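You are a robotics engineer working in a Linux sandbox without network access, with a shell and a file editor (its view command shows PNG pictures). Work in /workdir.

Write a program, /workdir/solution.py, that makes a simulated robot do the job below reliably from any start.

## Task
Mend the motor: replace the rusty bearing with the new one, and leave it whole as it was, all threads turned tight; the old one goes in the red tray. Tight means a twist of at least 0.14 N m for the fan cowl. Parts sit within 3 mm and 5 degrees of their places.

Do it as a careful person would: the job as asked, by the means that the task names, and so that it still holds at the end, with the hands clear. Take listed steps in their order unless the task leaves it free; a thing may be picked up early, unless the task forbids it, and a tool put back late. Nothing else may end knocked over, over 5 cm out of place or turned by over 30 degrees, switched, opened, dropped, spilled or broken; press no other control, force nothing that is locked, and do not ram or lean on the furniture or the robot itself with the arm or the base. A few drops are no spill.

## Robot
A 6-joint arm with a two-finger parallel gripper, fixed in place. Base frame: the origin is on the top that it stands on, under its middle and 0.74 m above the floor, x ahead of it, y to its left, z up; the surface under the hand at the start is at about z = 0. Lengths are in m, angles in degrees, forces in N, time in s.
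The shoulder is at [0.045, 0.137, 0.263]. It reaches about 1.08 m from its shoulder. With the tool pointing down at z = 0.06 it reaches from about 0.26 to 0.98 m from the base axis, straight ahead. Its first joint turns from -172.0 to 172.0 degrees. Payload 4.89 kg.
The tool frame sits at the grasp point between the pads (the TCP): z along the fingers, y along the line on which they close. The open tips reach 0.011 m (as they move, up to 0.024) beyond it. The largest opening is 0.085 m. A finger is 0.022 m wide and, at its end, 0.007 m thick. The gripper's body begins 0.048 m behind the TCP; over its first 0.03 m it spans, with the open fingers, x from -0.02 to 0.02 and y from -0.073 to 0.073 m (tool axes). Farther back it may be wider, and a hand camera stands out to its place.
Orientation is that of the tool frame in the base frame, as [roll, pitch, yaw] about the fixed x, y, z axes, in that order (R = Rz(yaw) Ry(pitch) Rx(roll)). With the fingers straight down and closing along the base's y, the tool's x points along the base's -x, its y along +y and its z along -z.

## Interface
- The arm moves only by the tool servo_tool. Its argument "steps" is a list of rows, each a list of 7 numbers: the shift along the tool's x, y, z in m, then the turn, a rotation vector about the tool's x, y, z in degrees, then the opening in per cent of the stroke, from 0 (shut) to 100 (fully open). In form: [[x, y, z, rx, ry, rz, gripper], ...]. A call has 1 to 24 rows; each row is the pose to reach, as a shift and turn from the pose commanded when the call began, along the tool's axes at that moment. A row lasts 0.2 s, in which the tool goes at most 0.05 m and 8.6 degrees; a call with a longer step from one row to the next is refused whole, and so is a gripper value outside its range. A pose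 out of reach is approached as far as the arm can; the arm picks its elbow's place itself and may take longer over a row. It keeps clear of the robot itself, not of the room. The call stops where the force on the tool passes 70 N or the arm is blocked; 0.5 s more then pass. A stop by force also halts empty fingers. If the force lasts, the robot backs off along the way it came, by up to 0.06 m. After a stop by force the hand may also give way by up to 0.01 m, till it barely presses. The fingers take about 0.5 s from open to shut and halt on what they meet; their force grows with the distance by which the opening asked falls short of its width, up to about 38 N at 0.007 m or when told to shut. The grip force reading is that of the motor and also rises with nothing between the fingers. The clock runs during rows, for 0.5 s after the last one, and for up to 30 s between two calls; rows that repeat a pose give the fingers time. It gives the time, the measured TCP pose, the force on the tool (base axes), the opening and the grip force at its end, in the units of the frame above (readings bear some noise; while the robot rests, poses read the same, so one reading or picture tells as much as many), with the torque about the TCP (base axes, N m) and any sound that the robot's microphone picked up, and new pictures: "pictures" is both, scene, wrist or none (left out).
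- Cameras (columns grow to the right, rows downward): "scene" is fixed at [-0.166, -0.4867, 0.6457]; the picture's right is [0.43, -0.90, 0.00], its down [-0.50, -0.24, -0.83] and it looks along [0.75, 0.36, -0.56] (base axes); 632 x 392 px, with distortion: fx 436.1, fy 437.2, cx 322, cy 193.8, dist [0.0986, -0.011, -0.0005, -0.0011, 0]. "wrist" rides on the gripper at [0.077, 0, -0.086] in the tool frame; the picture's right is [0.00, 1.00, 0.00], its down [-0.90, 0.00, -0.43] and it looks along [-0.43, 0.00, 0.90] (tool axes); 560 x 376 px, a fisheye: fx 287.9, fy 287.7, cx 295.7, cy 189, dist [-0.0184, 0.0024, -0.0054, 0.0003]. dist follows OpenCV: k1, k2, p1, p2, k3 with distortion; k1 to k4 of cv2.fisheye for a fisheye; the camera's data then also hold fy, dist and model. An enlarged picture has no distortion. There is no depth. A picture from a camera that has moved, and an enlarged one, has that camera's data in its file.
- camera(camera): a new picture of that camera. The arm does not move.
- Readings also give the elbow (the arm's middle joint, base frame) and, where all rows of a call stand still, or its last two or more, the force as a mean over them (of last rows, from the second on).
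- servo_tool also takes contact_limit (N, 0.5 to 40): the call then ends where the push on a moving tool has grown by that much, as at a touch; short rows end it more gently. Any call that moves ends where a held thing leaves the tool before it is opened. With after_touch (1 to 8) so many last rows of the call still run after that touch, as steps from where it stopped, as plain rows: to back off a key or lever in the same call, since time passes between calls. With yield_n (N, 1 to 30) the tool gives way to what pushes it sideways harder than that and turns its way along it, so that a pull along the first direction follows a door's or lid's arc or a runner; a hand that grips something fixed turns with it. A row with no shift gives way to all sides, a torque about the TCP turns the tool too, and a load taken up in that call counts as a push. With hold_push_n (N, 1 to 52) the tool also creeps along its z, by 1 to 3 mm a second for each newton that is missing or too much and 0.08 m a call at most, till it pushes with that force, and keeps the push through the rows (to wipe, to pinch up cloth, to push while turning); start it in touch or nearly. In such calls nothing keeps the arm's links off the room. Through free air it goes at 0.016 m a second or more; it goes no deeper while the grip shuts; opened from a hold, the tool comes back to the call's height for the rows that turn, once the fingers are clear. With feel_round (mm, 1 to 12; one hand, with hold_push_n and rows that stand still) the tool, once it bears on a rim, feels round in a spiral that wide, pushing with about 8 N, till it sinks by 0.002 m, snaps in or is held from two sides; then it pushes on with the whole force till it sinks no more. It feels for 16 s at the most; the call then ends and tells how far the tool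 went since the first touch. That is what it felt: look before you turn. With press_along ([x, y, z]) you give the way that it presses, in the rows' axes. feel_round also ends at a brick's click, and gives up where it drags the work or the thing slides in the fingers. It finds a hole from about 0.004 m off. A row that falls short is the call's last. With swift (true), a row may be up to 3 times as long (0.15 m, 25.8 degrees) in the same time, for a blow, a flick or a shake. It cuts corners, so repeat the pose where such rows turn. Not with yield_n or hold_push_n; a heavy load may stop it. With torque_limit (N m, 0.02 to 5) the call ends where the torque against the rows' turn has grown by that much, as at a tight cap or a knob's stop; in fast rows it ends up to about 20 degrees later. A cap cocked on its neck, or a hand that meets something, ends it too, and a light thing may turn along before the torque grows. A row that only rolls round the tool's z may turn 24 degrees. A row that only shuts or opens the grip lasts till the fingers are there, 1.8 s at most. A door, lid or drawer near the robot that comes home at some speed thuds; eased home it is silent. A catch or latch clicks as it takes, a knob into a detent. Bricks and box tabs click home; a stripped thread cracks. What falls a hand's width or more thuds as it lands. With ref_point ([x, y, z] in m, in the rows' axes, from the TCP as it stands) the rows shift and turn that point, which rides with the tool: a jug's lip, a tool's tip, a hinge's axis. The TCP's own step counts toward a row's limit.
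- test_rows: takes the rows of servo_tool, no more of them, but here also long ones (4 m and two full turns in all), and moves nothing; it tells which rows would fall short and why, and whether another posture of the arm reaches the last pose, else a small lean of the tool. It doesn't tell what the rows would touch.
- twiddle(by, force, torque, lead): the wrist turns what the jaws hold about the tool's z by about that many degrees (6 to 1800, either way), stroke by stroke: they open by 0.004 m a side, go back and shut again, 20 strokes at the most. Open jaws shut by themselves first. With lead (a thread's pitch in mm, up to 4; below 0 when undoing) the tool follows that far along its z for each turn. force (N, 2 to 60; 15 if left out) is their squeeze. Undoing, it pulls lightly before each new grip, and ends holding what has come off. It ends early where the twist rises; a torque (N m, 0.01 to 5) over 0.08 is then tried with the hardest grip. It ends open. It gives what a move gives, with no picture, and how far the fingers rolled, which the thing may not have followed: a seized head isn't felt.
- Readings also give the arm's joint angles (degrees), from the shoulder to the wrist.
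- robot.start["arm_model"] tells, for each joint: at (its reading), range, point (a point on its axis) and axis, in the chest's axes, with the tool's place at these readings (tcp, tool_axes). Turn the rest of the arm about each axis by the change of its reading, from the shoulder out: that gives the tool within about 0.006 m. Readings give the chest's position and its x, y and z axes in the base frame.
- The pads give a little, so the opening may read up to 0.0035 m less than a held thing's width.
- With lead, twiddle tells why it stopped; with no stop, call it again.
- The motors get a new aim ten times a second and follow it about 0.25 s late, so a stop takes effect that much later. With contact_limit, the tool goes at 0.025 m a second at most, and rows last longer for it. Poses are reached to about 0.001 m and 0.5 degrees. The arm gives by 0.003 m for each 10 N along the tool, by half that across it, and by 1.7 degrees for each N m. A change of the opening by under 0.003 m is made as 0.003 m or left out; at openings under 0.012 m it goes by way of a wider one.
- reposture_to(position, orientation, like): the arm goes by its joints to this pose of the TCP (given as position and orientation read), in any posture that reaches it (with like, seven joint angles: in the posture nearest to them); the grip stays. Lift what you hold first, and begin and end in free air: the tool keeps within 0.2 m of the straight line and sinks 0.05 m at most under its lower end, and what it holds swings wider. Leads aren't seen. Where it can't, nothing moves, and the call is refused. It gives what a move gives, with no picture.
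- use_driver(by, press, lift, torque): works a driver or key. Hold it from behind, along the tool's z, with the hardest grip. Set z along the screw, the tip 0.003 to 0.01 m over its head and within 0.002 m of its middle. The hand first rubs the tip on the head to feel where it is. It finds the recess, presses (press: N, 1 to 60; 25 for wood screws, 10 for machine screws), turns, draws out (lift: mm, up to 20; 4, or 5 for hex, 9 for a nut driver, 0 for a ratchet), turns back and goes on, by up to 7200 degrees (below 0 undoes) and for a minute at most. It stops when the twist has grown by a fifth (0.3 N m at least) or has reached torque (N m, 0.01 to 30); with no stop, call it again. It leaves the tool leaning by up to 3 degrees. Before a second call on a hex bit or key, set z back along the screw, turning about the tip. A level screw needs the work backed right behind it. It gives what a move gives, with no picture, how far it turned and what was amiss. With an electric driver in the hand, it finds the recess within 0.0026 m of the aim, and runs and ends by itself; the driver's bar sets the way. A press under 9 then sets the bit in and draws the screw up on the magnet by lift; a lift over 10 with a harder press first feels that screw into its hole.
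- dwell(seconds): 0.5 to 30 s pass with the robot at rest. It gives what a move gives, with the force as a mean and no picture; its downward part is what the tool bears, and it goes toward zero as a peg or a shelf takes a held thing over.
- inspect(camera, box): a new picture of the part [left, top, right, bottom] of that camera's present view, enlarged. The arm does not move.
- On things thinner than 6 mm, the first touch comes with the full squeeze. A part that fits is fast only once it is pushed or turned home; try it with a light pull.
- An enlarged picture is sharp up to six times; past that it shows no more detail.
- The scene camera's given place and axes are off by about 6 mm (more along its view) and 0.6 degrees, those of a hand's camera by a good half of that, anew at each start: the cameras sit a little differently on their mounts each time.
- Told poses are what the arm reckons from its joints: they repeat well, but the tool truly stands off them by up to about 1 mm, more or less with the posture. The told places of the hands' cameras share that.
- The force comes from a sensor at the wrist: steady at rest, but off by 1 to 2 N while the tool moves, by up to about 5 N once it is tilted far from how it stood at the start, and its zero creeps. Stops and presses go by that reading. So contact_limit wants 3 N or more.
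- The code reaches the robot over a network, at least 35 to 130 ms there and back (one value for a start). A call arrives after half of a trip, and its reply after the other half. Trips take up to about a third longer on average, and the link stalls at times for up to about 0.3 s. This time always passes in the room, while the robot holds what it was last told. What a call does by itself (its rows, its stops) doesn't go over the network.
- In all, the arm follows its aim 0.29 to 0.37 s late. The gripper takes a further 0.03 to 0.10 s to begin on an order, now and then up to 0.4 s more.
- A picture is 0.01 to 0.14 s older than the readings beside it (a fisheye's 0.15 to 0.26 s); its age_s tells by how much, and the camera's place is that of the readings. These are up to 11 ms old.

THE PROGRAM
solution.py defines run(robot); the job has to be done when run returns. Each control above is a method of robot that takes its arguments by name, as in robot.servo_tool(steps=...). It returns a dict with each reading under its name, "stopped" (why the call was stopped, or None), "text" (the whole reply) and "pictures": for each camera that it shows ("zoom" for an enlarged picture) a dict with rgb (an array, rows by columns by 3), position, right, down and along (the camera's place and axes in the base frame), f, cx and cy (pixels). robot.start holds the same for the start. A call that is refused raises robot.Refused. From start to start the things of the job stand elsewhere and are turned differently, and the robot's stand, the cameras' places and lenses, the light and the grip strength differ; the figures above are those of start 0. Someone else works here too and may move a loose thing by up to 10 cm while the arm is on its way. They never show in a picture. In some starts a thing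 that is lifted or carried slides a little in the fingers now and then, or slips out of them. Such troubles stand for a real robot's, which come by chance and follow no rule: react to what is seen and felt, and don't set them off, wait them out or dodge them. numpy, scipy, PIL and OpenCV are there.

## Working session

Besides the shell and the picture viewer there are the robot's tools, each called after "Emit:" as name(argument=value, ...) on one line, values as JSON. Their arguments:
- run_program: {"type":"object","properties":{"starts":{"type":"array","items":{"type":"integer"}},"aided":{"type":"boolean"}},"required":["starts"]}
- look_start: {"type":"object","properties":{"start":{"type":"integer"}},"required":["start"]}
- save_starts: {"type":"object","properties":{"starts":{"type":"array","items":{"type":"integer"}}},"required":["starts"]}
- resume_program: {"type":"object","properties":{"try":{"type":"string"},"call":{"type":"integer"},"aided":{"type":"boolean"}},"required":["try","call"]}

Start 0 reads:
time_s: 0.0
position: [0.3503, 0.1671, 0.3751]
orientation: [180.0, 0.0, 180.0]
wrist_force: [0.0, 0.0, 0.0]
moment: [0.0, 0.0, 0.0]
grip_width: 0.0853
grasp_force: 0.1
joint angles: [6.4, -25.6, 0.0, 119.9, 94.2, 90.0, 6.4]
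elbow: [-0.1239, -0.0128, 0.6461]
chest position: [0.0, 0.0, 0.2631]
chest axes: [[1.0, 0.0, 0.0], [0.0, 1.0, 0.0], [0.0, 0.0, 1.0]]
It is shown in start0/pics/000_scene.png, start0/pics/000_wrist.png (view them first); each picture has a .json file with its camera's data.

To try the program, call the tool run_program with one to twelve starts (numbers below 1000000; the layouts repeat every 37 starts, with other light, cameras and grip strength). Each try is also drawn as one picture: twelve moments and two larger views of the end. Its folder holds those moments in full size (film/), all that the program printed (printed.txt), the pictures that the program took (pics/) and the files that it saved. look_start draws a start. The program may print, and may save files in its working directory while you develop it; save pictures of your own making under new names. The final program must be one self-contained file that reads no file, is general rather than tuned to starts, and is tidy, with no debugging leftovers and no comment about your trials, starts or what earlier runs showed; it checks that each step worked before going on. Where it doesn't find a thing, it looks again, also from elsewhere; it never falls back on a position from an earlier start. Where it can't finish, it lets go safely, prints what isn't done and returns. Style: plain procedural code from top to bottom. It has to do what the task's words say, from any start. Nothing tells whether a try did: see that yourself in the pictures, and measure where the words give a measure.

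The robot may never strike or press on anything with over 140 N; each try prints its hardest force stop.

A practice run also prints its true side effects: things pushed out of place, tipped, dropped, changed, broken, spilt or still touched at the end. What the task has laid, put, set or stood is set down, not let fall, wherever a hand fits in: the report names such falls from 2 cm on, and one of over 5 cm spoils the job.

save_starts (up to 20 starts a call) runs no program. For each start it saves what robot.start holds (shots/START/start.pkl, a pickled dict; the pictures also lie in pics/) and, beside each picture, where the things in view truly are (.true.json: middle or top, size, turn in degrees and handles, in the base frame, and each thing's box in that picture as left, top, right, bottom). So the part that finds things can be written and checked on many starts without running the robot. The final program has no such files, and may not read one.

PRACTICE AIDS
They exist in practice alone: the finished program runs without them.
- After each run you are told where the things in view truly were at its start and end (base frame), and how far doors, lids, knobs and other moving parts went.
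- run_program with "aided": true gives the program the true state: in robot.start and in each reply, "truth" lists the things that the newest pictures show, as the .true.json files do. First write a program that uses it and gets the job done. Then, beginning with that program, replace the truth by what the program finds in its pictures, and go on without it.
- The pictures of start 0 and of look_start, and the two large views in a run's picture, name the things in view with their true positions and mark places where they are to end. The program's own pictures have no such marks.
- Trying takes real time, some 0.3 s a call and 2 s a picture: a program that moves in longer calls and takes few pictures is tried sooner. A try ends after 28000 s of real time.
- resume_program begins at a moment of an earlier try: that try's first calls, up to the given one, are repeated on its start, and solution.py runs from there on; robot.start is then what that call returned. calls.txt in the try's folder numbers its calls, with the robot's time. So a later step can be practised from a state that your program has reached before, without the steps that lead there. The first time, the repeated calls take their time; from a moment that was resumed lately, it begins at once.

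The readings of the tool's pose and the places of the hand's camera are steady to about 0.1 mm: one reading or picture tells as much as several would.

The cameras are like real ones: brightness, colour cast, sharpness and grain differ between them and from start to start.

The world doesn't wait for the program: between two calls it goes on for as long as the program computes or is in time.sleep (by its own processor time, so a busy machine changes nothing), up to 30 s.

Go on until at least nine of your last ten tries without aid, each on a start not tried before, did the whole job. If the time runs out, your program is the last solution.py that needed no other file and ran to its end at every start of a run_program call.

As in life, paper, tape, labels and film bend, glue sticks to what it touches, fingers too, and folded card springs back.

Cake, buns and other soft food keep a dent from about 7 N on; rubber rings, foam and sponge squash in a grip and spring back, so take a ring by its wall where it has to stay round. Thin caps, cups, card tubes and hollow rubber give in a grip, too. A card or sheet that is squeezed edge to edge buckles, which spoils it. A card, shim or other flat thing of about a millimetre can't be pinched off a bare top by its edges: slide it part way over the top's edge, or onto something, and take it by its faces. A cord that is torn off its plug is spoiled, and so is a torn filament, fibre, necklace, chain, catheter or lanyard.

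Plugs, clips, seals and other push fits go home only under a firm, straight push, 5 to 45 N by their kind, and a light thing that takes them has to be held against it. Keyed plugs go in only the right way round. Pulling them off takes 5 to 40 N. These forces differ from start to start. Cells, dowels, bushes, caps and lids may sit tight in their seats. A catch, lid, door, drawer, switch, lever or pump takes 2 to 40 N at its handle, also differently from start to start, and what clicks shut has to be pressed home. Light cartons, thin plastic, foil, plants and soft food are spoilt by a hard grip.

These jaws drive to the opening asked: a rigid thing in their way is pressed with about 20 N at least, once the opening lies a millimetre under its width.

```bash
cd /workdir; ls -laR . | head -50; cat start0/pics/*.json; nproc; free -g; python3 -V
```

```text
.:
total 16
drwxr-xr-x  4 agent agent 4096 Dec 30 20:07 .
drwxr-xr-x 22 root  root  4096 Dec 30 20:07 ..
drwxr-xr-x  2 agent agent 4096 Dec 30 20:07 pics
drwxr-xr-x  3 agent agent 4096 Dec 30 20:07 start0

./pics:
total 8
drwxr-xr-x 2 agent agent 4096 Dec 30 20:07 .
drwxr-xr-x 4 agent agent 4096 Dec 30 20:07 ..

./start0:
total 12
drwxr-xr-x 3 agent agent 4096 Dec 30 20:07 .
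drwxr-xr-x 4 agent agent 4096 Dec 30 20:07 ..
drwxr-xr-x 2 agent agent 4096 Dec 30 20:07 pics

./start0/pics:
total 620
drwxr-xr-x 2 agent agent   4096 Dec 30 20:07 .
drwxr-xr-x 3 agent agent   4096 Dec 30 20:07 ..
-rw-r--r-- 1 agent agent    277 Jan  1  1970 000_scene.json
-rw-r--r-- 1 agent agent 312570 Jan  1  1970 000_scene.png
-rw-r--r-- 1 agent agent    271 Jan  1  1970 000_wrist.json
-rw-r--r-- 1 agent agent 300559 Jan  1  1970 000_wrist.png
{"position": [-0.166, -0.4867, 0.6457], "right": [0.4296, -0.903, 0.0], "down": [-0.5032, -0.2394, -0.8304], "along": [0.7498, 0.3567, -0.5572], "f": 436.1, "cx": 322.0, "cy": 193.8, "fy": 437.2, "dist": [0.0986, -0.011, -0.0005, -0.0011, 0], "model": "radial", "age_s": 0.022}{"position": [0.2734, 0.1673, 0.4605], "right": [-0.0, 1.0, -0.0001], "down": [0.9022, 0.0001, 0.4312], "along": [0.4312, -0.0001, -0.9022], "f": 287.9, "cx": 295.7, "cy": 189.0, "fy": 287.7, "dist": [-0.0184, 0.0024, -0.0054, 0.0003], "model": "fisheye", "age_s": 0.202}2
               total        used        free      shared  buff/cache   available
Mem:               3           0           3           0           0           3
Swap:              0           0           0
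Python 3.13.15
```

View /workdir/start0/pics/000_scene.png

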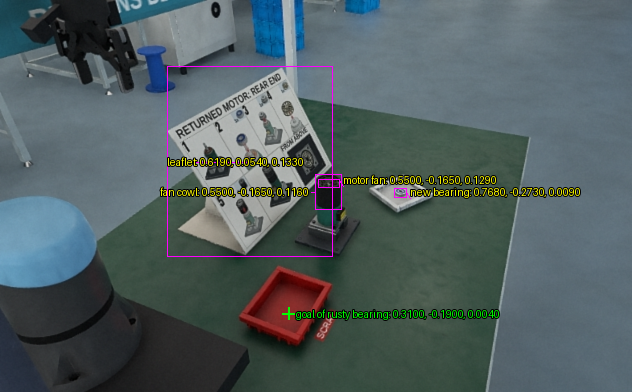

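View /workdir/start0/pics/000_wrist.png

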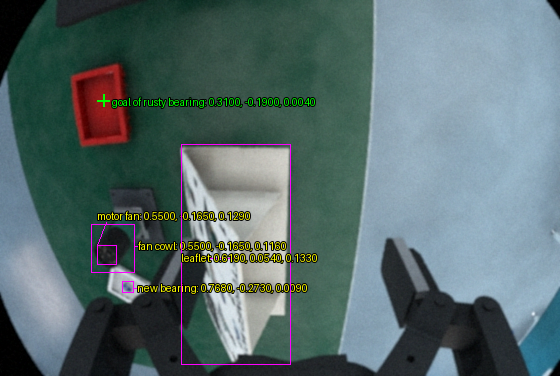

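Emit:
save_starts(starts=[0,1,2,3,4,5,6,7,8,9,10,11,12,13,14,15,16,17,18,19])

```text
shots/0: start.pkl, pics/000_scene.true.json, pics/000_wrist.true.json
shots/1: start.pkl, pics/000_scene.true.json, pics/000_wrist.true.json
shots/2: start.pkl, pics/000_scene.true.json, pics/000_wrist.true.json
shots/3: start.pkl, pics/000_scene.true.json, pics/000_wrist.true.json
shots/4: start.pkl, pics/000_scene.true.json, pics/000_wrist.true.json
shots/5: start.pkl, pics/000_scene.true.json, pics/000_wrist.true.json
shots/6: start.pkl, pics/000_scene.true.json, pics/000_wrist.true.json
shots/7: start.pkl, pics/000_scene.true.json, pics/000_wrist.true.json
shots/8: start.pkl, pics/000_scene.true.json, pics/000_wrist.true.json
shots/9: start.pkl, pics/000_scene.true.json, pics/000_wrist.true.json
shots/10: start.pkl, pics/000_scene.true.json, pics/000_wrist.true.json
shots/11: start.pkl, pics/000_scene.true.json, pics/000_wrist.true.json
shots/12: start.pkl, pics/000_scene.true.json, pics/000_wrist.true.json
shots/13: start.pkl, pics/000_scene.true.json, pics/000_wrist.true.json
shots/14: start.pkl, pics/000_scene.true.json, pics/000_wrist.true.json
shots/15: start.pkl, pics/000_scene.true.json, pics/000_wrist.true.json
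shots/16: start.pkl, pics/000_scene.true.json, pics/000_wrist.true.json
shots/17: start.pkl, pics/000_scene.true.json, pics/000_wrist.true.json
shots/18: start.pkl, pics/000_scene.true.json, pics/000_wrist.true.json
shots/19: start.pkl, pics/000_scene.true.json, pics/000_wrist.true.json
```

```bash
cd /workdir; cat > solution.py <<'EOF'
import numpy as np
from PIL import Image
def run(robot):
    s = robot.start
    for k, v in s.items():
        if k != 'pictures':
            print(k, v)
    for name, box in (('leaf', [165, 60, 340, 260]), ('leaf_a', [170, 100, 260, 190]), ('leaf_b', [235, 65, 325, 155]), ('leaf_c', [200, 160, 290, 255]), ('leaf_d', [255, 115, 340, 205]), ('motor', [290, 165, 370, 260]), ('nb', [365, 170, 440, 220])):
        r = robot.inspect(camera='scene', box=box)
        print(r['text'])
        print({k: v for k, v in r['pictures']['zoom'].items() if k != 'rgb'}, r['pictures']['zoom']['rgb'].shape)
        Image.fromarray(r['pictures']['zoom']['rgb']).save(name + '.png')
EOF
```

```text
(no output)
```

Emit:
run_program(starts=[0], aided=true)

```text
start 0: the program ran to its end; ended at 1 s after 7 calls; force stops 0; side effects: none; picture: runs/002_start0/film.png
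truly, at the start (base frame, m): new bearing middle [0.768, -0.273, 0.009], turned -32.0 degrees; motor fan middle [0.55, -0.165, 0.129], turned 0.0 degrees; fan cowl middle [0.55, -0.165, 0.116], turned 0.0 degrees; red tray top [0.31, -0.19, 0.004], turned 0.0 degrees; leaflet middle [0.619, 0.054, 0.133], turned -2.0 degrees
truly, at the end (base frame, m): new bearing middle [0.768, -0.273, 0.009], turned -32.0 degrees; motor fan middle [0.55, -0.165, 0.129], turned 0.0 degrees; fan cowl middle [0.55, -0.165, 0.116], turned 0.0 degrees; red tray top [0.31, -0.19, 0.004], turned 0.0 degrees; leaflet middle [0.619, 0.054, 0.133], turned -2.0 degrees
.3543], [0.2509, 0.1561, 0.3543], [0.3503, 0.1671, 0.2543]], 'axis': [[0.0, 0.0, 1.0], [-0.1106, 0.9939, 0.0], [0.0, 0.0, 0.0], [-0.1106, 0.9939, 0.0], [0.1106, -0.9939, 0.0], [-0.9939, -0.1106, -0.0002], [0.0002, -0.0001, -1.0]], 'slides': [False, False, False, False, False, False, False], 'tcp': [0.3503, 0.1671, 0.1122], 'tool_axes': [[-1.0, 0.0001, -0.0002], [0.0001, 1.0, -0.0001], [0.0002, -0.0001, -1.0]]}
1.97 times; it has an f, cx and cy of its own
{'position': array([-0.166 , -0.4867,  0.6457]), 'right': array([ 0.4296, -0.903 ,  0.    ]), 'down': array([-0.5032, -0.2394, -0.8304]), 'along': array([ 0.7498,  0.3567, -0.5572]), 'f': 857.3, 'cx': 450.4, 'cy': 259.7, 'age_s': 0.029} (389, 632, 3)
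4.37 times; it has an f, cx and cy of its own
{'position': array([-0.166 , -0.4867,  0.6457]), 'right': array([ 0.4296, -0.903 ,  0.    ]), 'down': array([-0.5032, -0.2394, -0.8304]), 'along': array([ 0.7498,  0.3567, -0.5572]), 'f': 1904.2, 'cx': 777.9, 'cy': 405.8, 'age_s': 0.052} (389, 632, 3)
4.38 times; it has an f, cx and cy of its own
{'position': array([-0.166 , -0.4867,  0.6457]), 'right': array([ 0.4296, -0.903 ,  0.    ]), 'down': array([-0.5032, -0.2394, -0.8304]), 'along': array([ 0.7498,  0.3567, -0.5572]), 'f': 1911.0, 'cx': 498.9, 'cy': 558.1, 'age_s': 0.043} (389, 632, 3)
4.12 times; it has an f, cx and cy of its own
{'position': array([-0.166 , -0.4867,  0.6457]), 'right': array([ 0.4296, -0.903 ,  0.    ]), 'down': array([-0.5032, -0.2394, -0.8304]), 'along': array([ 0.7498,  0.3567, -0.5572]), 'f': 1796.3, 'cx': 630.8, 'cy': 138.5, 'age_s': 0.023} (389, 632, 3)
4.35 times; it has an f, cx and cy of its own
{'position': array([-0.166 , -0.4867,  0.6457]), 'right': array([ 0.4296, -0.903 ,  0.    ]), 'down': array([-0.5032, -0.2394, -0.8304]), 'along': array([ 0.7498,  0.3567, -0.5572]), 'f': 1897.4, 'cx': 422.1, 'cy': 340.6, 'age_s': 0.037} (389, 632, 3)
4.12 times; it has an f, cx and cy of its own
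{'position': array([-0.166 , -0.4867,  0.6457]), 'right': array([ 0.4296, -0.903 ,  0.    ]), 'down': array([-0.5032, -0.2394, -0.8304]), 'along': array([ 0.7498,  0.3567, -0.5572]), 'f': 1794.8, 'cx': 283.0, 'cy': 118.0, 'age_s': 0.051} (389, 632, 3)
7.81 times; it has an f, cx and cy of its own
{'position': array([-0.166 , -0.4867,  0.6457]), 'right': array([ 0.4296, -0.903 ,  0.    ]), 'down': array([-0.5032, -0.2394, -0.8304]), 'along': array([ 0.7498,  0.3567, -0.5572]), 'f': 3405.5, 'cx': -309.7, 'cy': 185.3, 'age_s': 0.031} (389, 632, 3)
```

```bash
cd /workdir; ls -R runs | head -60; cat runs/002_start0/printed.txt | head -30; cat shots/0/pics/*.true.json; cat runs/002_start0/calls.txt
```

```text
runs:
002_start0

runs/002_start0:
calls.txt
film
film.png
leaf.png
leaf_a.png
leaf_b.png
leaf_c.png
leaf_d.png
motor.png
nb.png
pics
printed.txt
solution.py

runs/002_start0/film:
00_0s.png
01_0s.png
02_0s.png
03_0s.png
04_0s.png
05_0s.png
06_1s.png
07_1s.png
08_1s.png
09_1s.png
10_1s.png
11_1s.png

runs/002_start0/pics:
000_scene.json
000_scene.png
000_wrist.json
000_wrist.png
001_zoom.json
001_zoom.png
002_zoom.json
002_zoom.png
003_zoom.json
003_zoom.png
004_zoom.json
004_zoom.png
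005_zoom.json
005_zoom.png
006_zoom.json
006_zoom.png
007_zoom.json
007_zoom.png
stopped None
text time_s: 0.0
position: [0.3503, 0.1671, 0.3751]
orientation: [180.0, 0.0, 180.0]
wrist_force: [0.0, 0.0, 0.0]
moment: [0.0, 0.0, 0.0]
grip_width: 0.0853
grasp_force: 0.1
joint angles: [6.4, -25.6, 0.0, 119.9, 94.2, 90.0, 6.4]
elbow: [-0.1239, -0.0128, 0.6461]
chest position: [0.0, 0.0, 0.2631]
chest axes: [[1.0, 0.0, 0.0], [0.0, 1.0, 0.0], [0.0, 0.0, 1.0]]
time_s 0.0
position [0.3503, 0.1671, 0.3751]
orientation [180.0, 0.0, 180.0]
wrist_force [0.0, 0.0, 0.0]
moment [0.0, 0.0, 0.0]
grip_width 0.0853
grasp_force 0.1
joint angles [6.4, -25.6, 0.0, 119.9, 94.2, 90.0, 6.4]
elbow [-0.1239, -0.0128, 0.6461]
chest position [0.0, 0.0, 0.2631]
chest axes [[1.0, 0.0, 0.0], [0.0, 1.0, 0.0], [0.0, 0.0, 1.0]]
truth [{'name': 'new bearing', 'centre': [0.768, -0.273, 0.009], 'size': [0.03, 0.03, 0.009], 'yaw': -32.0, 'tilt': 0, 'foot_top_z': [0.004, 0.013]}, {'name': 'motor fan', 'centre': [0.55, -0.165, 0.129], 'size': [0.046, 0.046, 0.014], 'yaw': 0.0, 'tilt': 0, 'foot_top_z': [0.122, 0.136]}, {'name': 'fan cowl', 'centre': [0.55, -0.165, 0.116], 'size': [0.056, 0.056, 0.056], 'yaw': 0.0, 'tilt': 0, 'foot_top_z': [0.088, 0.144]}, {'name': 'red tray', 'top': [0.31, -0.19, 0.004], 'size': [0.116, 0.096], 'yaw': 0.0}, {'name': 'leaflet', 'centre': [0.619, 0.054, 0.133], 'size': [0.42, 0.193, 0.265], 'yaw': -2.0, 'tilt': 0, 'foot_top_z': [0.0, 0.265]}]
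arm_model {'at': [6.35, -25.65, 0.0, 119.87, 94.23, 90.01, 6.36], 'range': [[-170.0, 170.0], [-95.0, 112.0], [0.0, 0.0], [2.0, 164.0], [-66.0, 273.0], [-170.0, 170.0], [-175.0, 175.0]], 'point': [[0.06, 0.0, 0.0], [0.0447, 0.1372, 0.0], [0.0447, 0.1372, 0.0], [-0.1236, -0.0134, 0.3832], [0.2649, 0.0299, 0.3543], [0.2509, 0.1561, 0.3543], [0.3503, 0.1671, 0.2543]], 'axis': [[0.0, 0.0, 1.0], [-0.1106, 0.9939, 0.0], [0.0, 0.0, 0.0], [-0.1106, 0.9939, 0.0], [0.1106, -0.9939, 0.0], [-0.9939, -0.1106, -0.0002], [0.0002, -0.0001, -1.0]], 'slides': [False, False, False, False, False, False, False], 'tcp': [0.3503, 0.1671, 0.1122], 'tool_axes': [[-1.0, 0.0001, -0.0002], [0.0001, 1.0, -0.0001], [0.0002, -0.0001, -1.0]]}
1.97 times; it has an f, cx and cy of its own
{'position': array([-0.166 , -0.4867,  0.6457]), 'right': array([ 0.4296, -0.903 ,  0.    ]), 'down': array([-0.5032, -0.2394, -0.8304]), 'along': array([ 0.7498,  0.3567, -0.5572]), 'f': 857.3, 'cx': 450.4, 'cy': 259.7, 'age_s': 0.029} (389, 632, 3)
4.37 times; it has an f, cx and cy of its own
{'position': array([-0.166 , -0.4867,  0.6457]), 'right': array([ 0.4296, -0.903 ,  0.    ]), 'down': array([-0.5032, -0.2394, -0.8304]), 'along': array([ 0.7498,  0.3567, -0.5572]), 'f': 1904.2, 'cx': 777.9, 'cy': 405.8, 'age_s': 0.052} (389, 632, 3)
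4.38 times; it has an f, cx and cy of its own
{"time_s": 0.0, "things": [{"name": "new bearing", "centre": [0.768, -0.273, 0.009], "size": [0.03, 0.03, 0.009], "yaw": -32.0, "tilt": 0, "foot_top_z": [0.004, 0.013], "box": [394, 188, 406, 197]}, {"name": "motor fan", "centre": [0.55, -0.165, 0.129], "size": [0.046, 0.046, 0.014], "yaw": 0.0, "tilt": 0, "foot_top_z": [0.122, 0.136], "box": [318, 179, 339, 187]}, {"name": "fan cowl", "centre": [0.55, -0.165, 0.116], "size": [0.056, 0.056, 0.056], "yaw": 0.0, "tilt": 0, "foot_top_z": [0.088, 0.144], "box": [315, 174, 341, 209]}, {"name": "red tray", "top": [0.31, -0.19, 0.004], "size": [0.116, 0.096], "yaw": 0.0}, {"name": "leaflet", "centre": [0.619, 0.054, 0.133], "size": [0.42, 0.193, 0.265], "yaw": -2.0, "tilt": 0, "foot_top_z": [0.0, 0.265], "box": [167, 66, 332, 256]}]}{"time_s": 0.0, "things": [{"name": "new bearing", "centre": [0.768, -0.273, 0.009], "size": [0.03, 0.03, 0.009], "yaw": -32.0, "tilt": 0, "foot_top_z": [0.004, 0.013], "box": [122, 281, 133, 292]}, {"name": "motor fan", "centre": [0.55, -0.165, 0.129], "size": [0.046, 0.046, 0.014], "yaw": 0.0, "tilt": 0, "foot_top_z": [0.122, 0.136], "box": [97, 245, 116, 264]}, {"name": "fan cowl", "centre": [0.55, -0.165, 0.116], "size": [0.056, 0.056, 0.056], "yaw": 0.0, "tilt": 0, "foot_top_z": [0.088, 0.144], "box": [91, 224, 134, 272]}, {"name": "red tray", "top": [0.31, -0.19, 0.004], "size": [0.116, 0.096], "yaw": 0.0}, {"name": "leaflet", "centre": [0.619, 0.054, 0.133], "size": [0.42, 0.193, 0.265], "yaw": -2.0, "tilt": 0, "foot_top_z": [0.0, 0.265], "box": [181, 144, 290, 364]}]}1 0.0 s inspect
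2 0.2 s inspect
3 0.4 s inspect
4 0.6 s inspect
5 0.8 s inspect
6 1.0 s inspect
7 1.1 s inspect
```

View /workdir/runs/002_start0/leaf.png

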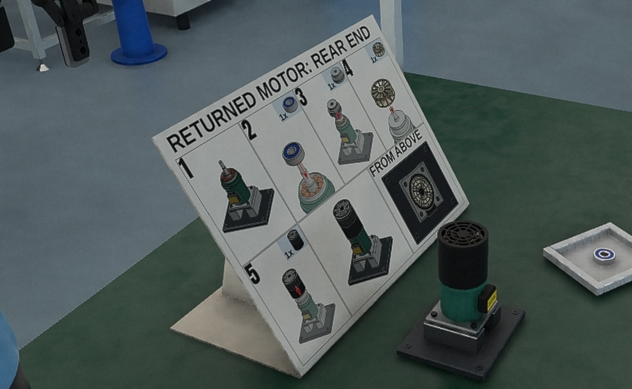

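View /workdir/runs/002_start0/motor.png

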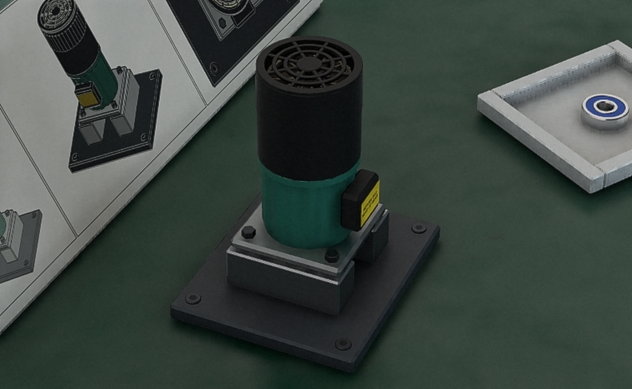

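View /workdir/runs/002_start0/nb.png

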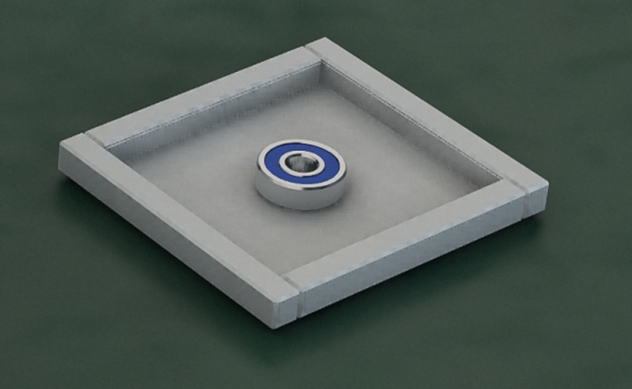

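View /workdir/runs/002_start0/film.png

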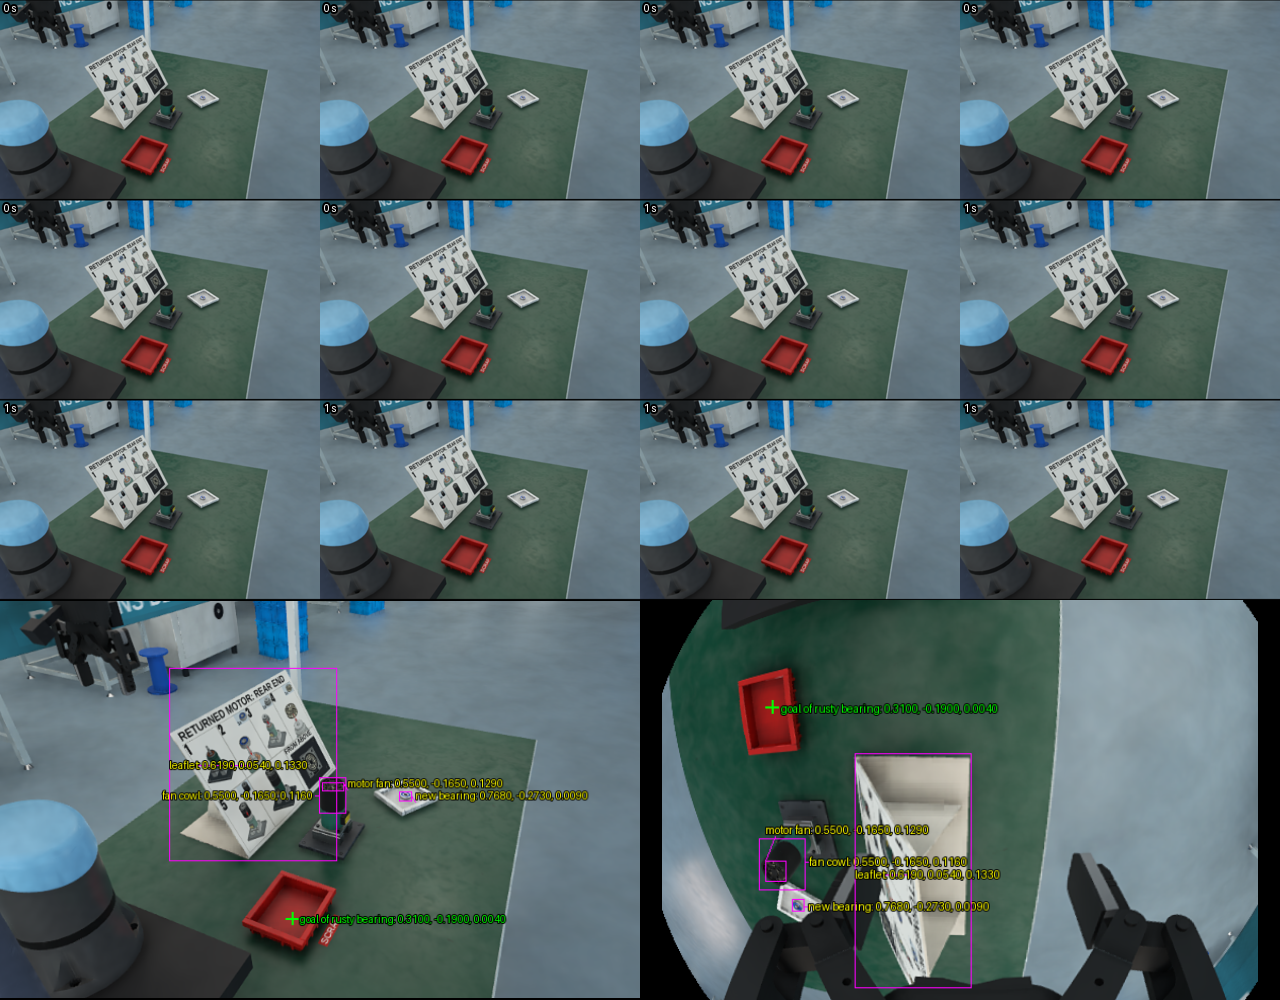

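```bash
cd /workdir; python3 -c "
from PIL import Image
ims=[Image.open(f'runs/002_start0/leaf_{c}.png') for c in 'abcd']
W,H=ims[0].size
o=Image.new('RGB',(2*W,2*H))
for i,m in enumerate(ims): o.paste(m,((i%2)*W,(i//2)*H))
o.save('pics/leaf4.png')
import pickle
for part in range(2):
    o=Image.new('RGB',(632*3,392*4))
    for j,i in enumerate(range(part*10,part*10+10)):
        s=pickle.load(open(f'shots/{i}/start.pkl','rb'))
        o.paste(Image.fromarray(s['pictures']['scene']['rgb']),((j%3)*632,(j//3)*392))
    o.save(f'pics/scenes{part}.png')
import json
for i in range(20):
    s=pickle.load(open(f'shots/{i}/start.pkl','rb'))
    t=json.load(open(f'shots/{i}/pics/000_scene.true.json'))
    print(i,s['position'],s['orientation'],s['joint angles'],s['chest position'],s['pictures']['scene']['position'],s['pictures']['scene']['rgb'].shape,s['pictures']['wrist']['rgb'].shape,s['pictures']['wrist'].get('model'),s['pictures']['wrist']['f'],s['pictures']['wrist']['position'],s['pictures']['wrist']['along'])
    for th in t['things']: print('     ',th['name'],th.get('centre',th.get('top')),th['size'],th['yaw'],th.get('foot_top_z'))
"
```

```text
0 [0.3503, 0.1671, 0.3751] [180.0, 0.0, 180.0] [6.4, -25.6, 0.0, 119.9, 94.2, 90.0, 6.4] [0.0, 0.0, 0.2631] [-0.166  -0.4867  0.6457] (392, 632, 3) (376, 560, 3) fisheye 287.9 [0.2734 0.1673 0.4605] [ 4.312e-01 -1.000e-04 -9.022e-01]
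      new bearing [0.768, -0.273, 0.009] [0.03, 0.03, 0.009] -32.0 [0.004, 0.013]
      motor fan [0.55, -0.165, 0.129] [0.046, 0.046, 0.014] 0.0 [0.122, 0.136]
      fan cowl [0.55, -0.165, 0.116] [0.056, 0.056, 0.056] 0.0 [0.088, 0.144]
      red tray [0.31, -0.19, 0.004] [0.116, 0.096] 0.0 None
      leaflet [0.619, 0.054, 0.133] [0.42, 0.193, 0.265] -2.0 [0.0, 0.265]
1 [0.4376, -0.3683, 0.3323] [180.0, 0.0, -180.0] [-59.0, 4.7, 0.0, 102.0, 106.6, 90.0, -59.0] [0.0002, -0.0, 0.263] [ 0.9232 -0.5344  0.8558] (392, 632, 3) (376, 560, 3) fisheye 287.9 [ 0.361  -0.3686  0.4174] [ 0.4305  0.0013 -0.9026]
      new bearing [0.737, -0.341, 0.009] [0.03, 0.03, 0.009] -7.0 [0.004, 0.013]
      motor fan [0.55, -0.215, 0.129] [0.046, 0.046, 0.014] 0.0 [0.122, 0.136]
      fan cowl [0.55, -0.215, 0.116] [0.056, 0.056, 0.056] 0.0 [0.088, 0.144]
      red tray [0.31, -0.24, 0.004] [0.116, 0.096] 0.0 None
      red tray [0.31, -0.24, 0.015] [0.14, 0.12, 0.03] 0.0 [0.0, 0.03]
      leaflet [0.54, -0.027, 0.133] [0.42, 0.193, 0.265] -5.0 [0.0, 0.265]
      white spares tray [0.737, -0.341, 0.007] [0.12, 0.11, 0.014] -7.0 [0.0, 0.014]
2 [0.4766, -0.3219, 0.3437] [180.0, 0.0, 180.0] [-52.4, 4.1, 0.0, 100.8, 104.9, 90.0, -52.4] [0.0, 0.0001, 0.263] [ 0.0667 -0.796   0.7105] (392, 632, 3) (376, 560, 3) fisheye 287.9 [ 0.4    -0.3219  0.4293] [ 4.314e-01  5.000e-04 -9.022e-01]
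      new bearing [0.613, -0.275, 0.009] [0.03, 0.03, 0.009] 21.0 [0.004, 0.013]
      motor fan [0.55, -0.115, 0.129] [0.046, 0.046, 0.014] 0.0 [0.122, 0.136]
      fan cowl [0.55, -0.115, 0.116] [0.056, 0.056, 0.056] 0.0 [0.088, 0.144]
      red tray [0.31, -0.14, 0.004] [0.116, 0.096] 0.0 None
      white spares tray [0.613, -0.275, 0.007] [0.12, 0.11, 0.014] 21.0 [0.0, 0.014]
      red tray [0.31, -0.14, 0.015] [0.14, 0.12, 0.03] 0.0 [0.0, 0.03]
3 [0.62, -0.1853, 0.3498] [-180.0, 0.1, 180.0] [-31.5, 12.5, 0.0, 90.3, 102.8, 90.0, -31.4] [-0.0, 0.0, 0.2631] [ 0.8682 -0.7213  0.7368] (392, 632, 3) (376, 560, 3) fisheye 287.9 [ 0.5431 -0.1851  0.4352] [ 4.316e-01 -8.000e-04 -9.021e-01]
      new bearing [0.564, -0.345, 0.009] [0.03, 0.03, 0.009] -28.0 [0.004, 0.013]
      motor fan [0.45, -0.215, 0.129] [0.046, 0.046, 0.014] 0.0 [0.122, 0.136]
      fan cowl [0.45, -0.215, 0.116] [0.056, 0.056, 0.056] 0.0 [0.088, 0.144]
      red tray [0.21, -0.24, 0.004] [0.116, 0.096] 0.0 None
      white spares tray [0.564, -0.345, 0.007] [0.12, 0.11, 0.014] -28.0 [0.0, 0.014]
      leaflet [0.409, 0.007, 0.133] [0.42, 0.193, 0.265] 4.0 [0.0, 0.265]
4 [0.2732, -0.3962, 0.3348] [180.0, 0.0, -180.0] [-79.1, -6.5, 0.0, 112.6, 106.0, 90.0, -79.1] [-0.0001, -0.0013, 0.263] [ 0.6921 -0.0368  0.5967] (392, 632, 3) (376, 560, 3) fisheye 287.9 [ 0.1963 -0.3963  0.4201] [ 4.294e-01 -1.000e-04 -9.031e-01]
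      new bearing [0.329, -0.385, 0.008] [0.03, 0.03, 0.009] 111.0 [0.004, 0.013]
      motor fan [0.266, -0.601, 0.129] [0.046, 0.046, 0.014] 90.0 [0.122, 0.136]
      fan cowl [0.266, -0.601, 0.116] [0.056, 0.056, 0.056] 90.0 [0.088, 0.144]
      red tray [0.291, -0.841, 0.004] [0.116, 0.096] 90.0 None
      white spares tray [0.329, -0.385, 0.007] [0.12, 0.11, 0.014] 111.0 [0.0, 0.014]
      leaflet [-0.044, -0.599, 0.133] [0.42, 0.193, 0.265] 87.0 [0.0, 0.265]
5 [0.5322, 0.4472, 0.3528] [180.0, 0.0, -180.0] [31.5, 20.7, 0.0, 79.0, 99.7, 90.0, 31.5] [-0.0001, 0.0, 0.263] [ 1.2791 -0.8261  0.941 ] (392, 632, 3) (376, 560, 3) fisheye 287.9 [0.4556 0.4473 0.4382] [ 4.310e-01  4.000e-04 -9.024e-01]
      new bearing [0.725, -0.275, 0.009] [0.03, 0.03, 0.009] 36.0 [0.004, 0.013]
      motor fan [0.5, -0.215, 0.129] [0.046, 0.046, 0.014] 0.0 [0.122, 0.136]
      fan cowl [0.5, -0.215, 0.116] [0.056, 0.056, 0.056] 0.0 [0.088, 0.144]
      red tray [0.26, -0.24, 0.004] [0.116, 0.096] 0.0 None
6 [0.2519, -0.4374, 0.349] [180.0, 0.0, -180.0] [-82.6, -2.9, 0.0, 107.2, 104.3, 90.0, -82.6] [0.0002, 0.0, 0.263] [ 0.4029 -1.3512  0.9538] (392, 632, 3) (376, 560, 3) fisheye 287.9 [ 0.1752 -0.4376  0.4342] [ 0.431   0.0011 -0.9024]
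      new bearing [0.407, -0.625, 0.009] [0.03, 0.03, 0.009] -58.0 [0.004, 0.013]
      motor fan [0.343, -0.435, 0.129] [0.046, 0.046, 0.014] -45.0 [0.122, 0.136]
      fan cowl [0.343, -0.435, 0.116] [0.056, 0.056, 0.056] -45.0 [0.088, 0.144]
      red tray [0.156, -0.283, 0.004] [0.116, 0.096] -45.0 None
      red tray [0.156, -0.283, 0.015] [0.14, 0.12, 0.03] -45.0 [0.0, 0.03]
      white spares tray [0.407, -0.625, 0.007] [0.12, 0.11, 0.014] -58.0 [0.0, 0.014]
      leaflet [0.537, -0.251, 0.133] [0.42, 0.193, 0.265] -46.0 [0.0, 0.265]
7 [0.0615, -0.4341, 0.4007] [-180.0, 0.0, -179.9] [-107.8, -10.4, 0.0, 106.0, 95.6, 90.0, -107.8] [-0.0001, 0.0001, 0.263] [ 0.7022 -0.203   0.7366] (392, 632, 3) (376, 560, 3) fisheye 287.9 [-0.0152 -0.4341  0.4862] [ 4.305e-01  9.000e-04 -9.026e-01]
      new bearing [0.268, -0.371, 0.008] [0.03, 0.03, 0.009] 73.0 [0.004, 0.013]
      motor fan [0.165, -0.6, 0.129] [0.046, 0.046, 0.014] 90.0 [0.122, 0.136]
      fan cowl [0.165, -0.6, 0.116] [0.056, 0.056, 0.056] 90.0 [0.088, 0.144]
      red tray [0.19, -0.84, 0.004] [0.116, 0.096] 90.0 None
      leaflet [-0.068, -0.476, 0.133] [0.42, 0.193, 0.265] 73.0 [0.0, 0.265]
8 [0.4044, -0.1732, 0.3532] [-180.0, 0.1, 180.0] [-47.0, -16.9, 0.0, 117.9, 101.0, 90.0, -47.1] [-0.0002, 0.0001, 0.263] [ 0.849  -0.7336  0.6723] (392, 632, 3) (376, 560, 3) fisheye 287.9 [ 0.3277 -0.1732  0.4384] [ 4.327e-01 -2.000e-04 -9.015e-01]
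      new bearing [0.616, -0.207, 0.009] [0.03, 0.03, 0.009] -9.0 [0.004, 0.013]
      motor fan [0.45, -0.215, 0.129] [0.046, 0.046, 0.014] 0.0 [0.122, 0.136]
      fan cowl [0.45, -0.215, 0.116] [0.056, 0.056, 0.056] 0.0 [0.088, 0.144]
      red tray [0.21, -0.24, 0.004] [0.116, 0.096] 0.0 None
      leaflet [0.465, 0.039, 0.133] [0.42, 0.193, 0.265] -3.0 [0.0, 0.265]
      red tray [0.21, -0.24, 0.015] [0.14, 0.12, 0.03] 0.0 [0.0, 0.03]
      white spares tray [0.616, -0.207, 0.007] [0.12, 0.11, 0.014] -9.0 [0.0, 0.014]
9 [0.5472, -0.0144, 0.3794] [179.9, -0.1, 179.9] [-17.7, -2.4, 0.0, 102.1, 99.6, 90.0, -17.6] [0.0002, 0.0002, 0.2631] [ 0.0135 -0.4059  0.7584] (392, 632, 3) (376, 560, 3) fisheye 287.9 [ 0.4702 -0.0147  0.4649] [ 0.4293  0.0015 -0.9031]
      new bearing [0.77, -0.136, 0.009] [0.03, 0.03, 0.009] -22.0 [0.004, 0.013]
      motor fan [0.6, -0.165, 0.129] [0.046, 0.046, 0.014] 0.0 [0.122, 0.136]
      fan cowl [0.6, -0.165, 0.116] [0.056, 0.056, 0.056] 0.0 [0.088, 0.144]
      red tray [0.36, -0.19, 0.004] [0.116, 0.096] 0.0 None
      leaflet [0.534, 0.099, 0.133] [0.42, 0.193, 0.265] -4.0 [0.0, 0.265]
      red tray [0.36, -0.19, 0.015] [0.14, 0.12, 0.03] 0.0 [0.0, 0.03]
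10 [0.4346, 0.1902, 0.3376] [179.9, -0.1, -179.8] [8.2, -10.9, 0.0, 115.8, 104.8, 89.9, 8.1] [0.0, -0.0002, 0.263] [ 1.1368 -0.4559  0.6669] (392, 632, 3) (376, 560, 3) fisheye 287.9 [0.3579 0.1895 0.4231] [ 0.4288  0.003  -0.9034]
      new bearing [0.773, -0.119, 0.009] [0.03, 0.03, 0.009] 12.0 [0.004, 0.013]
      motor fan [0.6, -0.165, 0.129] [0.046, 0.046, 0.014] 0.0 [0.122, 0.136]
      fan cowl [0.6, -0.165, 0.116] [0.056, 0.056, 0.056] 0.0 [0.088, 0.144]
      red tray [0.36, -0.19, 0.004] [0.116, 0.096] 0.0 None
      leaflet [0.535, 0.067, 0.133] [0.42, 0.193, 0.265] 2.0 [0.0, 0.265]
11 [0.2946, -0.3995, 0.3266] [179.9, 0.0, -179.9] [-76.4, -4.0, 0.0, 111.6, 107.4, 90.0, -76.5] [-0.0001, -0.0002, 0.263] [1.1404 0.1776 0.6163] (392, 632, 3) (376, 560, 3) fisheye 287.9 [ 0.2172 -0.3996  0.412 ] [ 0.4305  0.0027 -0.9026]
      new bearing [0.396, -0.328, 0.009] [0.03, 0.03, 0.009] -166.0 [0.004, 0.013]
      motor fan [0.55, -0.285, 0.129] [0.046, 0.046, 0.014] -180.0 [0.122, 0.136]
      fan cowl [0.55, -0.285, 0.116] [0.056, 0.056, 0.056] -180.0 [0.088, 0.144]
      red tray [0.79, -0.26, 0.004] [0.116, 0.096] -180.0 None
      white spares tray [0.396, -0.328, 0.007] [0.12, 0.11, 0.014] -166.0 [0.0, 0.014]
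      leaflet [0.577, -0.519, 0.133] [0.42, 0.193, 0.265] 179.0 [0.0, 0.265]
12 [0.4721, -0.0962, 0.3594] [-180.0, 0.0, -180.0] [-31.6, -11.2, 0.0, 112.7, 101.5, 90.0, -31.6] [0.0, 0.0, 0.2629] [-0.0742 -1.015   0.8568] (392, 632, 3) (376, 560, 3) fisheye 287.9 [ 0.3953 -0.0964  0.4449] [ 0.4293  0.0014 -0.9031]
      new bearing [0.718, -0.225, 0.009] [0.03, 0.03, 0.009] -12.0 [0.004, 0.013]
      motor fan [0.55, -0.115, 0.129] [0.046, 0.046, 0.014] 0.0 [0.122, 0.136]
      fan cowl [0.55, -0.115, 0.116] [0.056, 0.056, 0.056] 0.0 [0.088, 0.144]
      red tray [0.31, -0.14, 0.004] [0.116, 0.096] 0.0 None
      leaflet [0.598, 0.111, 0.133] [0.42, 0.193, 0.265] 19.0 [0.0, 0.265]
      red tray [0.31, -0.14, 0.015] [0.14, 0.12, 0.03] 0.0 [0.0, 0.03]
13 [0.2723, -0.4479, 0.3794] [180.0, -0.1, 179.8] [-80.3, -1.2, 0.0, 100.9, 99.7, 90.1, -80.1] [0.0, 0.0, 0.263] [ 1.088  -0.8947  0.9502] (392, 632, 3) (376, 560, 3) fisheye 287.9 [ 0.1961 -0.4478  0.4649] [ 4.288e-01 -5.000e-04 -9.034e-01]
      new bearing [0.692, -0.305, 0.009] [0.03, 0.03, 0.009] 17.0 [0.004, 0.013]
      motor fan [0.5, -0.215, 0.129] [0.046, 0.046, 0.014] 0.0 [0.122, 0.136]
      fan cowl [0.5, -0.215, 0.116] [0.056, 0.056, 0.056] 0.0 [0.088, 0.144]
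      red tray [0.26, -0.24, 0.004] [0.116, 0.096] 0.0 None
      red tray [0.26, -0.24, 0.015] [0.14, 0.12, 0.03] 0.0 [0.0, 0.03]
14 [0.1457, -0.5719, 0.4111] [-180.0, 0.0, 180.0] [-94.9, 9.7, 0.0, 84.5, 94.2, 90.0, -94.9] [0.0001, -0.0, 0.2629] [ 0.1893 -1.4965  0.8515] (392, 632, 3) (376, 560, 3) fisheye 287.9 [ 0.0689 -0.5716  0.4969] [ 0.4289  0.     -0.9033]
      new bearing [0.331, -0.68, 0.009] [0.03, 0.03, 0.009] -31.0 [0.004, 0.013]
      motor fan [0.272, -0.435, 0.129] [0.046, 0.046, 0.014] -45.0 [0.122, 0.136]
      fan cowl [0.272, -0.435, 0.116] [0.056, 0.056, 0.056] -45.0 [0.088, 0.144]
      red tray [0.085, -0.283, 0.004] [0.116, 0.096] -45.0 None
15 [0.4241, -0.2902, 0.3846] [-180.0, -0.1, -180.0] [-55.3, -5.6, 0.0, 104.3, 98.7, 90.1, -55.3] [0.0, 0.0, 0.263] [1.2679 0.2709 0.9679] (392, 632, 3) (376, 560, 3) fisheye 287.9 [ 0.3471 -0.2904  0.4701] [ 0.4297  0.0012 -0.9029]
      new bearing [0.346, -0.33, 0.009] [0.03, 0.03, 0.009] -142.0 [0.004, 0.013]
      motor fan [0.55, -0.285, 0.129] [0.046, 0.046, 0.014] -180.0 [0.122, 0.136]
      fan cowl [0.55, -0.285, 0.116] [0.056, 0.056, 0.056] -180.0 [0.088, 0.144]
      red tray [0.79, -0.26, 0.004] [0.116, 0.096] -180.0 None
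      white spares tray [0.346, -0.33, 0.007] [0.12, 0.11, 0.014] -142.0 [0.0, 0.014]
16 [0.5673, -0.1687, 0.3561] [-180.0, 0.0, 180.0] [-32.9, 4.8, 0.0, 98.2, 103.0, 90.0, -32.9] [0.0001, 0.0001, 0.2631] [1.0422 0.0763 0.843 ] (392, 632, 3) (376, 560, 3) fisheye 287.9 [ 0.4905 -0.1685  0.4413] [ 0.4292  0.001  -0.9032]
      new bearing [0.31, -0.278, 0.009] [0.03, 0.03, 0.009] -173.0 [0.004, 0.013]
      motor fan [0.55, -0.285, 0.129] [0.046, 0.046, 0.014] -180.0 [0.122, 0.136]
      fan cowl [0.55, -0.285, 0.116] [0.056, 0.056, 0.056] -180.0 [0.088, 0.144]
      red tray [0.79, -0.26, 0.004] [0.116, 0.096] -180.0 None
      red tray [0.79, -0.26, 0.015] [0.14, 0.12, 0.03] -180.0 [0.0, 0.03]
      leaflet [0.424, -0.485, 0.133] [0.42, 0.193, 0.265] -179.0 [0.0, 0.265]
      white spares tray [0.31, -0.278, 0.007] [0.12, 0.11, 0.014] -173.0 [0.0, 0.014]
17 [0.2368, -0.4219, 0.3813] [180.0, 0.0, 180.0] [-84.3, -6.7, 0.0, 105.8, 99.0, 90.0, -84.3] [-0.0, 0.0, 0.2629] [ 1.1441 -0.3333  0.7395] (392, 632, 3) (376, 560, 3) fisheye 287.9 [ 0.1598 -0.4216  0.4666] [ 4.296e-01 -3.000e-04 -9.030e-01]
      new bearing [0.728, -0.209, 0.009] [0.03, 0.03, 0.009] 16.0 [0.004, 0.013]
      motor fan [0.55, -0.165, 0.129] [0.046, 0.046, 0.014] 0.0 [0.122, 0.136]
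      fan cowl [0.55, -0.165, 0.116] [0.056, 0.056, 0.056] 0.0 [0.088, 0.144]
      red tray [0.31, -0.19, 0.004] [0.116, 0.096] 0.0 None
      red tray [0.31, -0.19, 0.015] [0.14, 0.12, 0.03] 0.0 [0.0, 0.03]
18 [0.4829, -0.159, 0.4169] [-180.0, 0.0, -179.9] [-37.9, -8.1, 0.0, 101.7, 93.6, 90.0, -37.9] [0.0001, 0.0002, 0.2628] [-0.1875 -0.4947  0.9097] (392, 632, 3) (376, 560, 3) fisheye 287.9 [ 0.4062 -0.1588  0.5022] [ 0.4315  0.     -0.9021]
      new bearing [0.459, -0.659, 0.009] [0.03, 0.03, 0.009] -22.0 [0.004, 0.013]
      motor fan [0.343, -0.435, 0.129] [0.046, 0.046, 0.014] -45.0 [0.122, 0.136]
      fan cowl [0.343, -0.435, 0.116] [0.056, 0.056, 0.056] -45.0 [0.088, 0.144]
      red tray [0.156, -0.283, 0.004] [0.116, 0.096] -45.0 None
      leaflet [0.609, -0.353, 0.133] [0.42, 0.193, 0.265] -37.0 [0.0, 0.265]
19 [0.5683, -0.1933, 0.3369] [-180.0, 0.0, 180.0] [-35.1, 6.8, 0.0, 99.0, 105.7, 90.0, -35.1] [0.0, -0.0, 0.2631] [ 0.8969 -0.6972  0.7559] (392, 632, 3) (376, 560, 3) fisheye 287.9 [ 0.4914 -0.1932  0.422 ] [ 0.4305 -0.0011 -0.9026]
      new bearing [0.788, -0.229, 0.009] [0.03, 0.03, 0.009] 4.0 [0.004, 0.013]
      motor fan [0.6, -0.065, 0.129] [0.046, 0.046, 0.014] 0.0 [0.122, 0.136]
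      fan cowl [0.6, -0.065, 0.116] [0.056, 0.056, 0.056] 0.0 [0.088, 0.144]
      red tray [0.36, -0.09, 0.004] [0.116, 0.096] 0.0 None
      leaflet [0.559, 0.121, 0.133] [0.42, 0.193, 0.265] -9.0 [0.0, 0.265]
      white spares tray [0.788, -0.229, 0.007] [0.12, 0.11, 0.014] 4.0 [0.0, 0.014]
      red tray [0.36, -0.09, 0.015] [0.14, 0.12, 0.03] 0.0 [0.0, 0.03]
```

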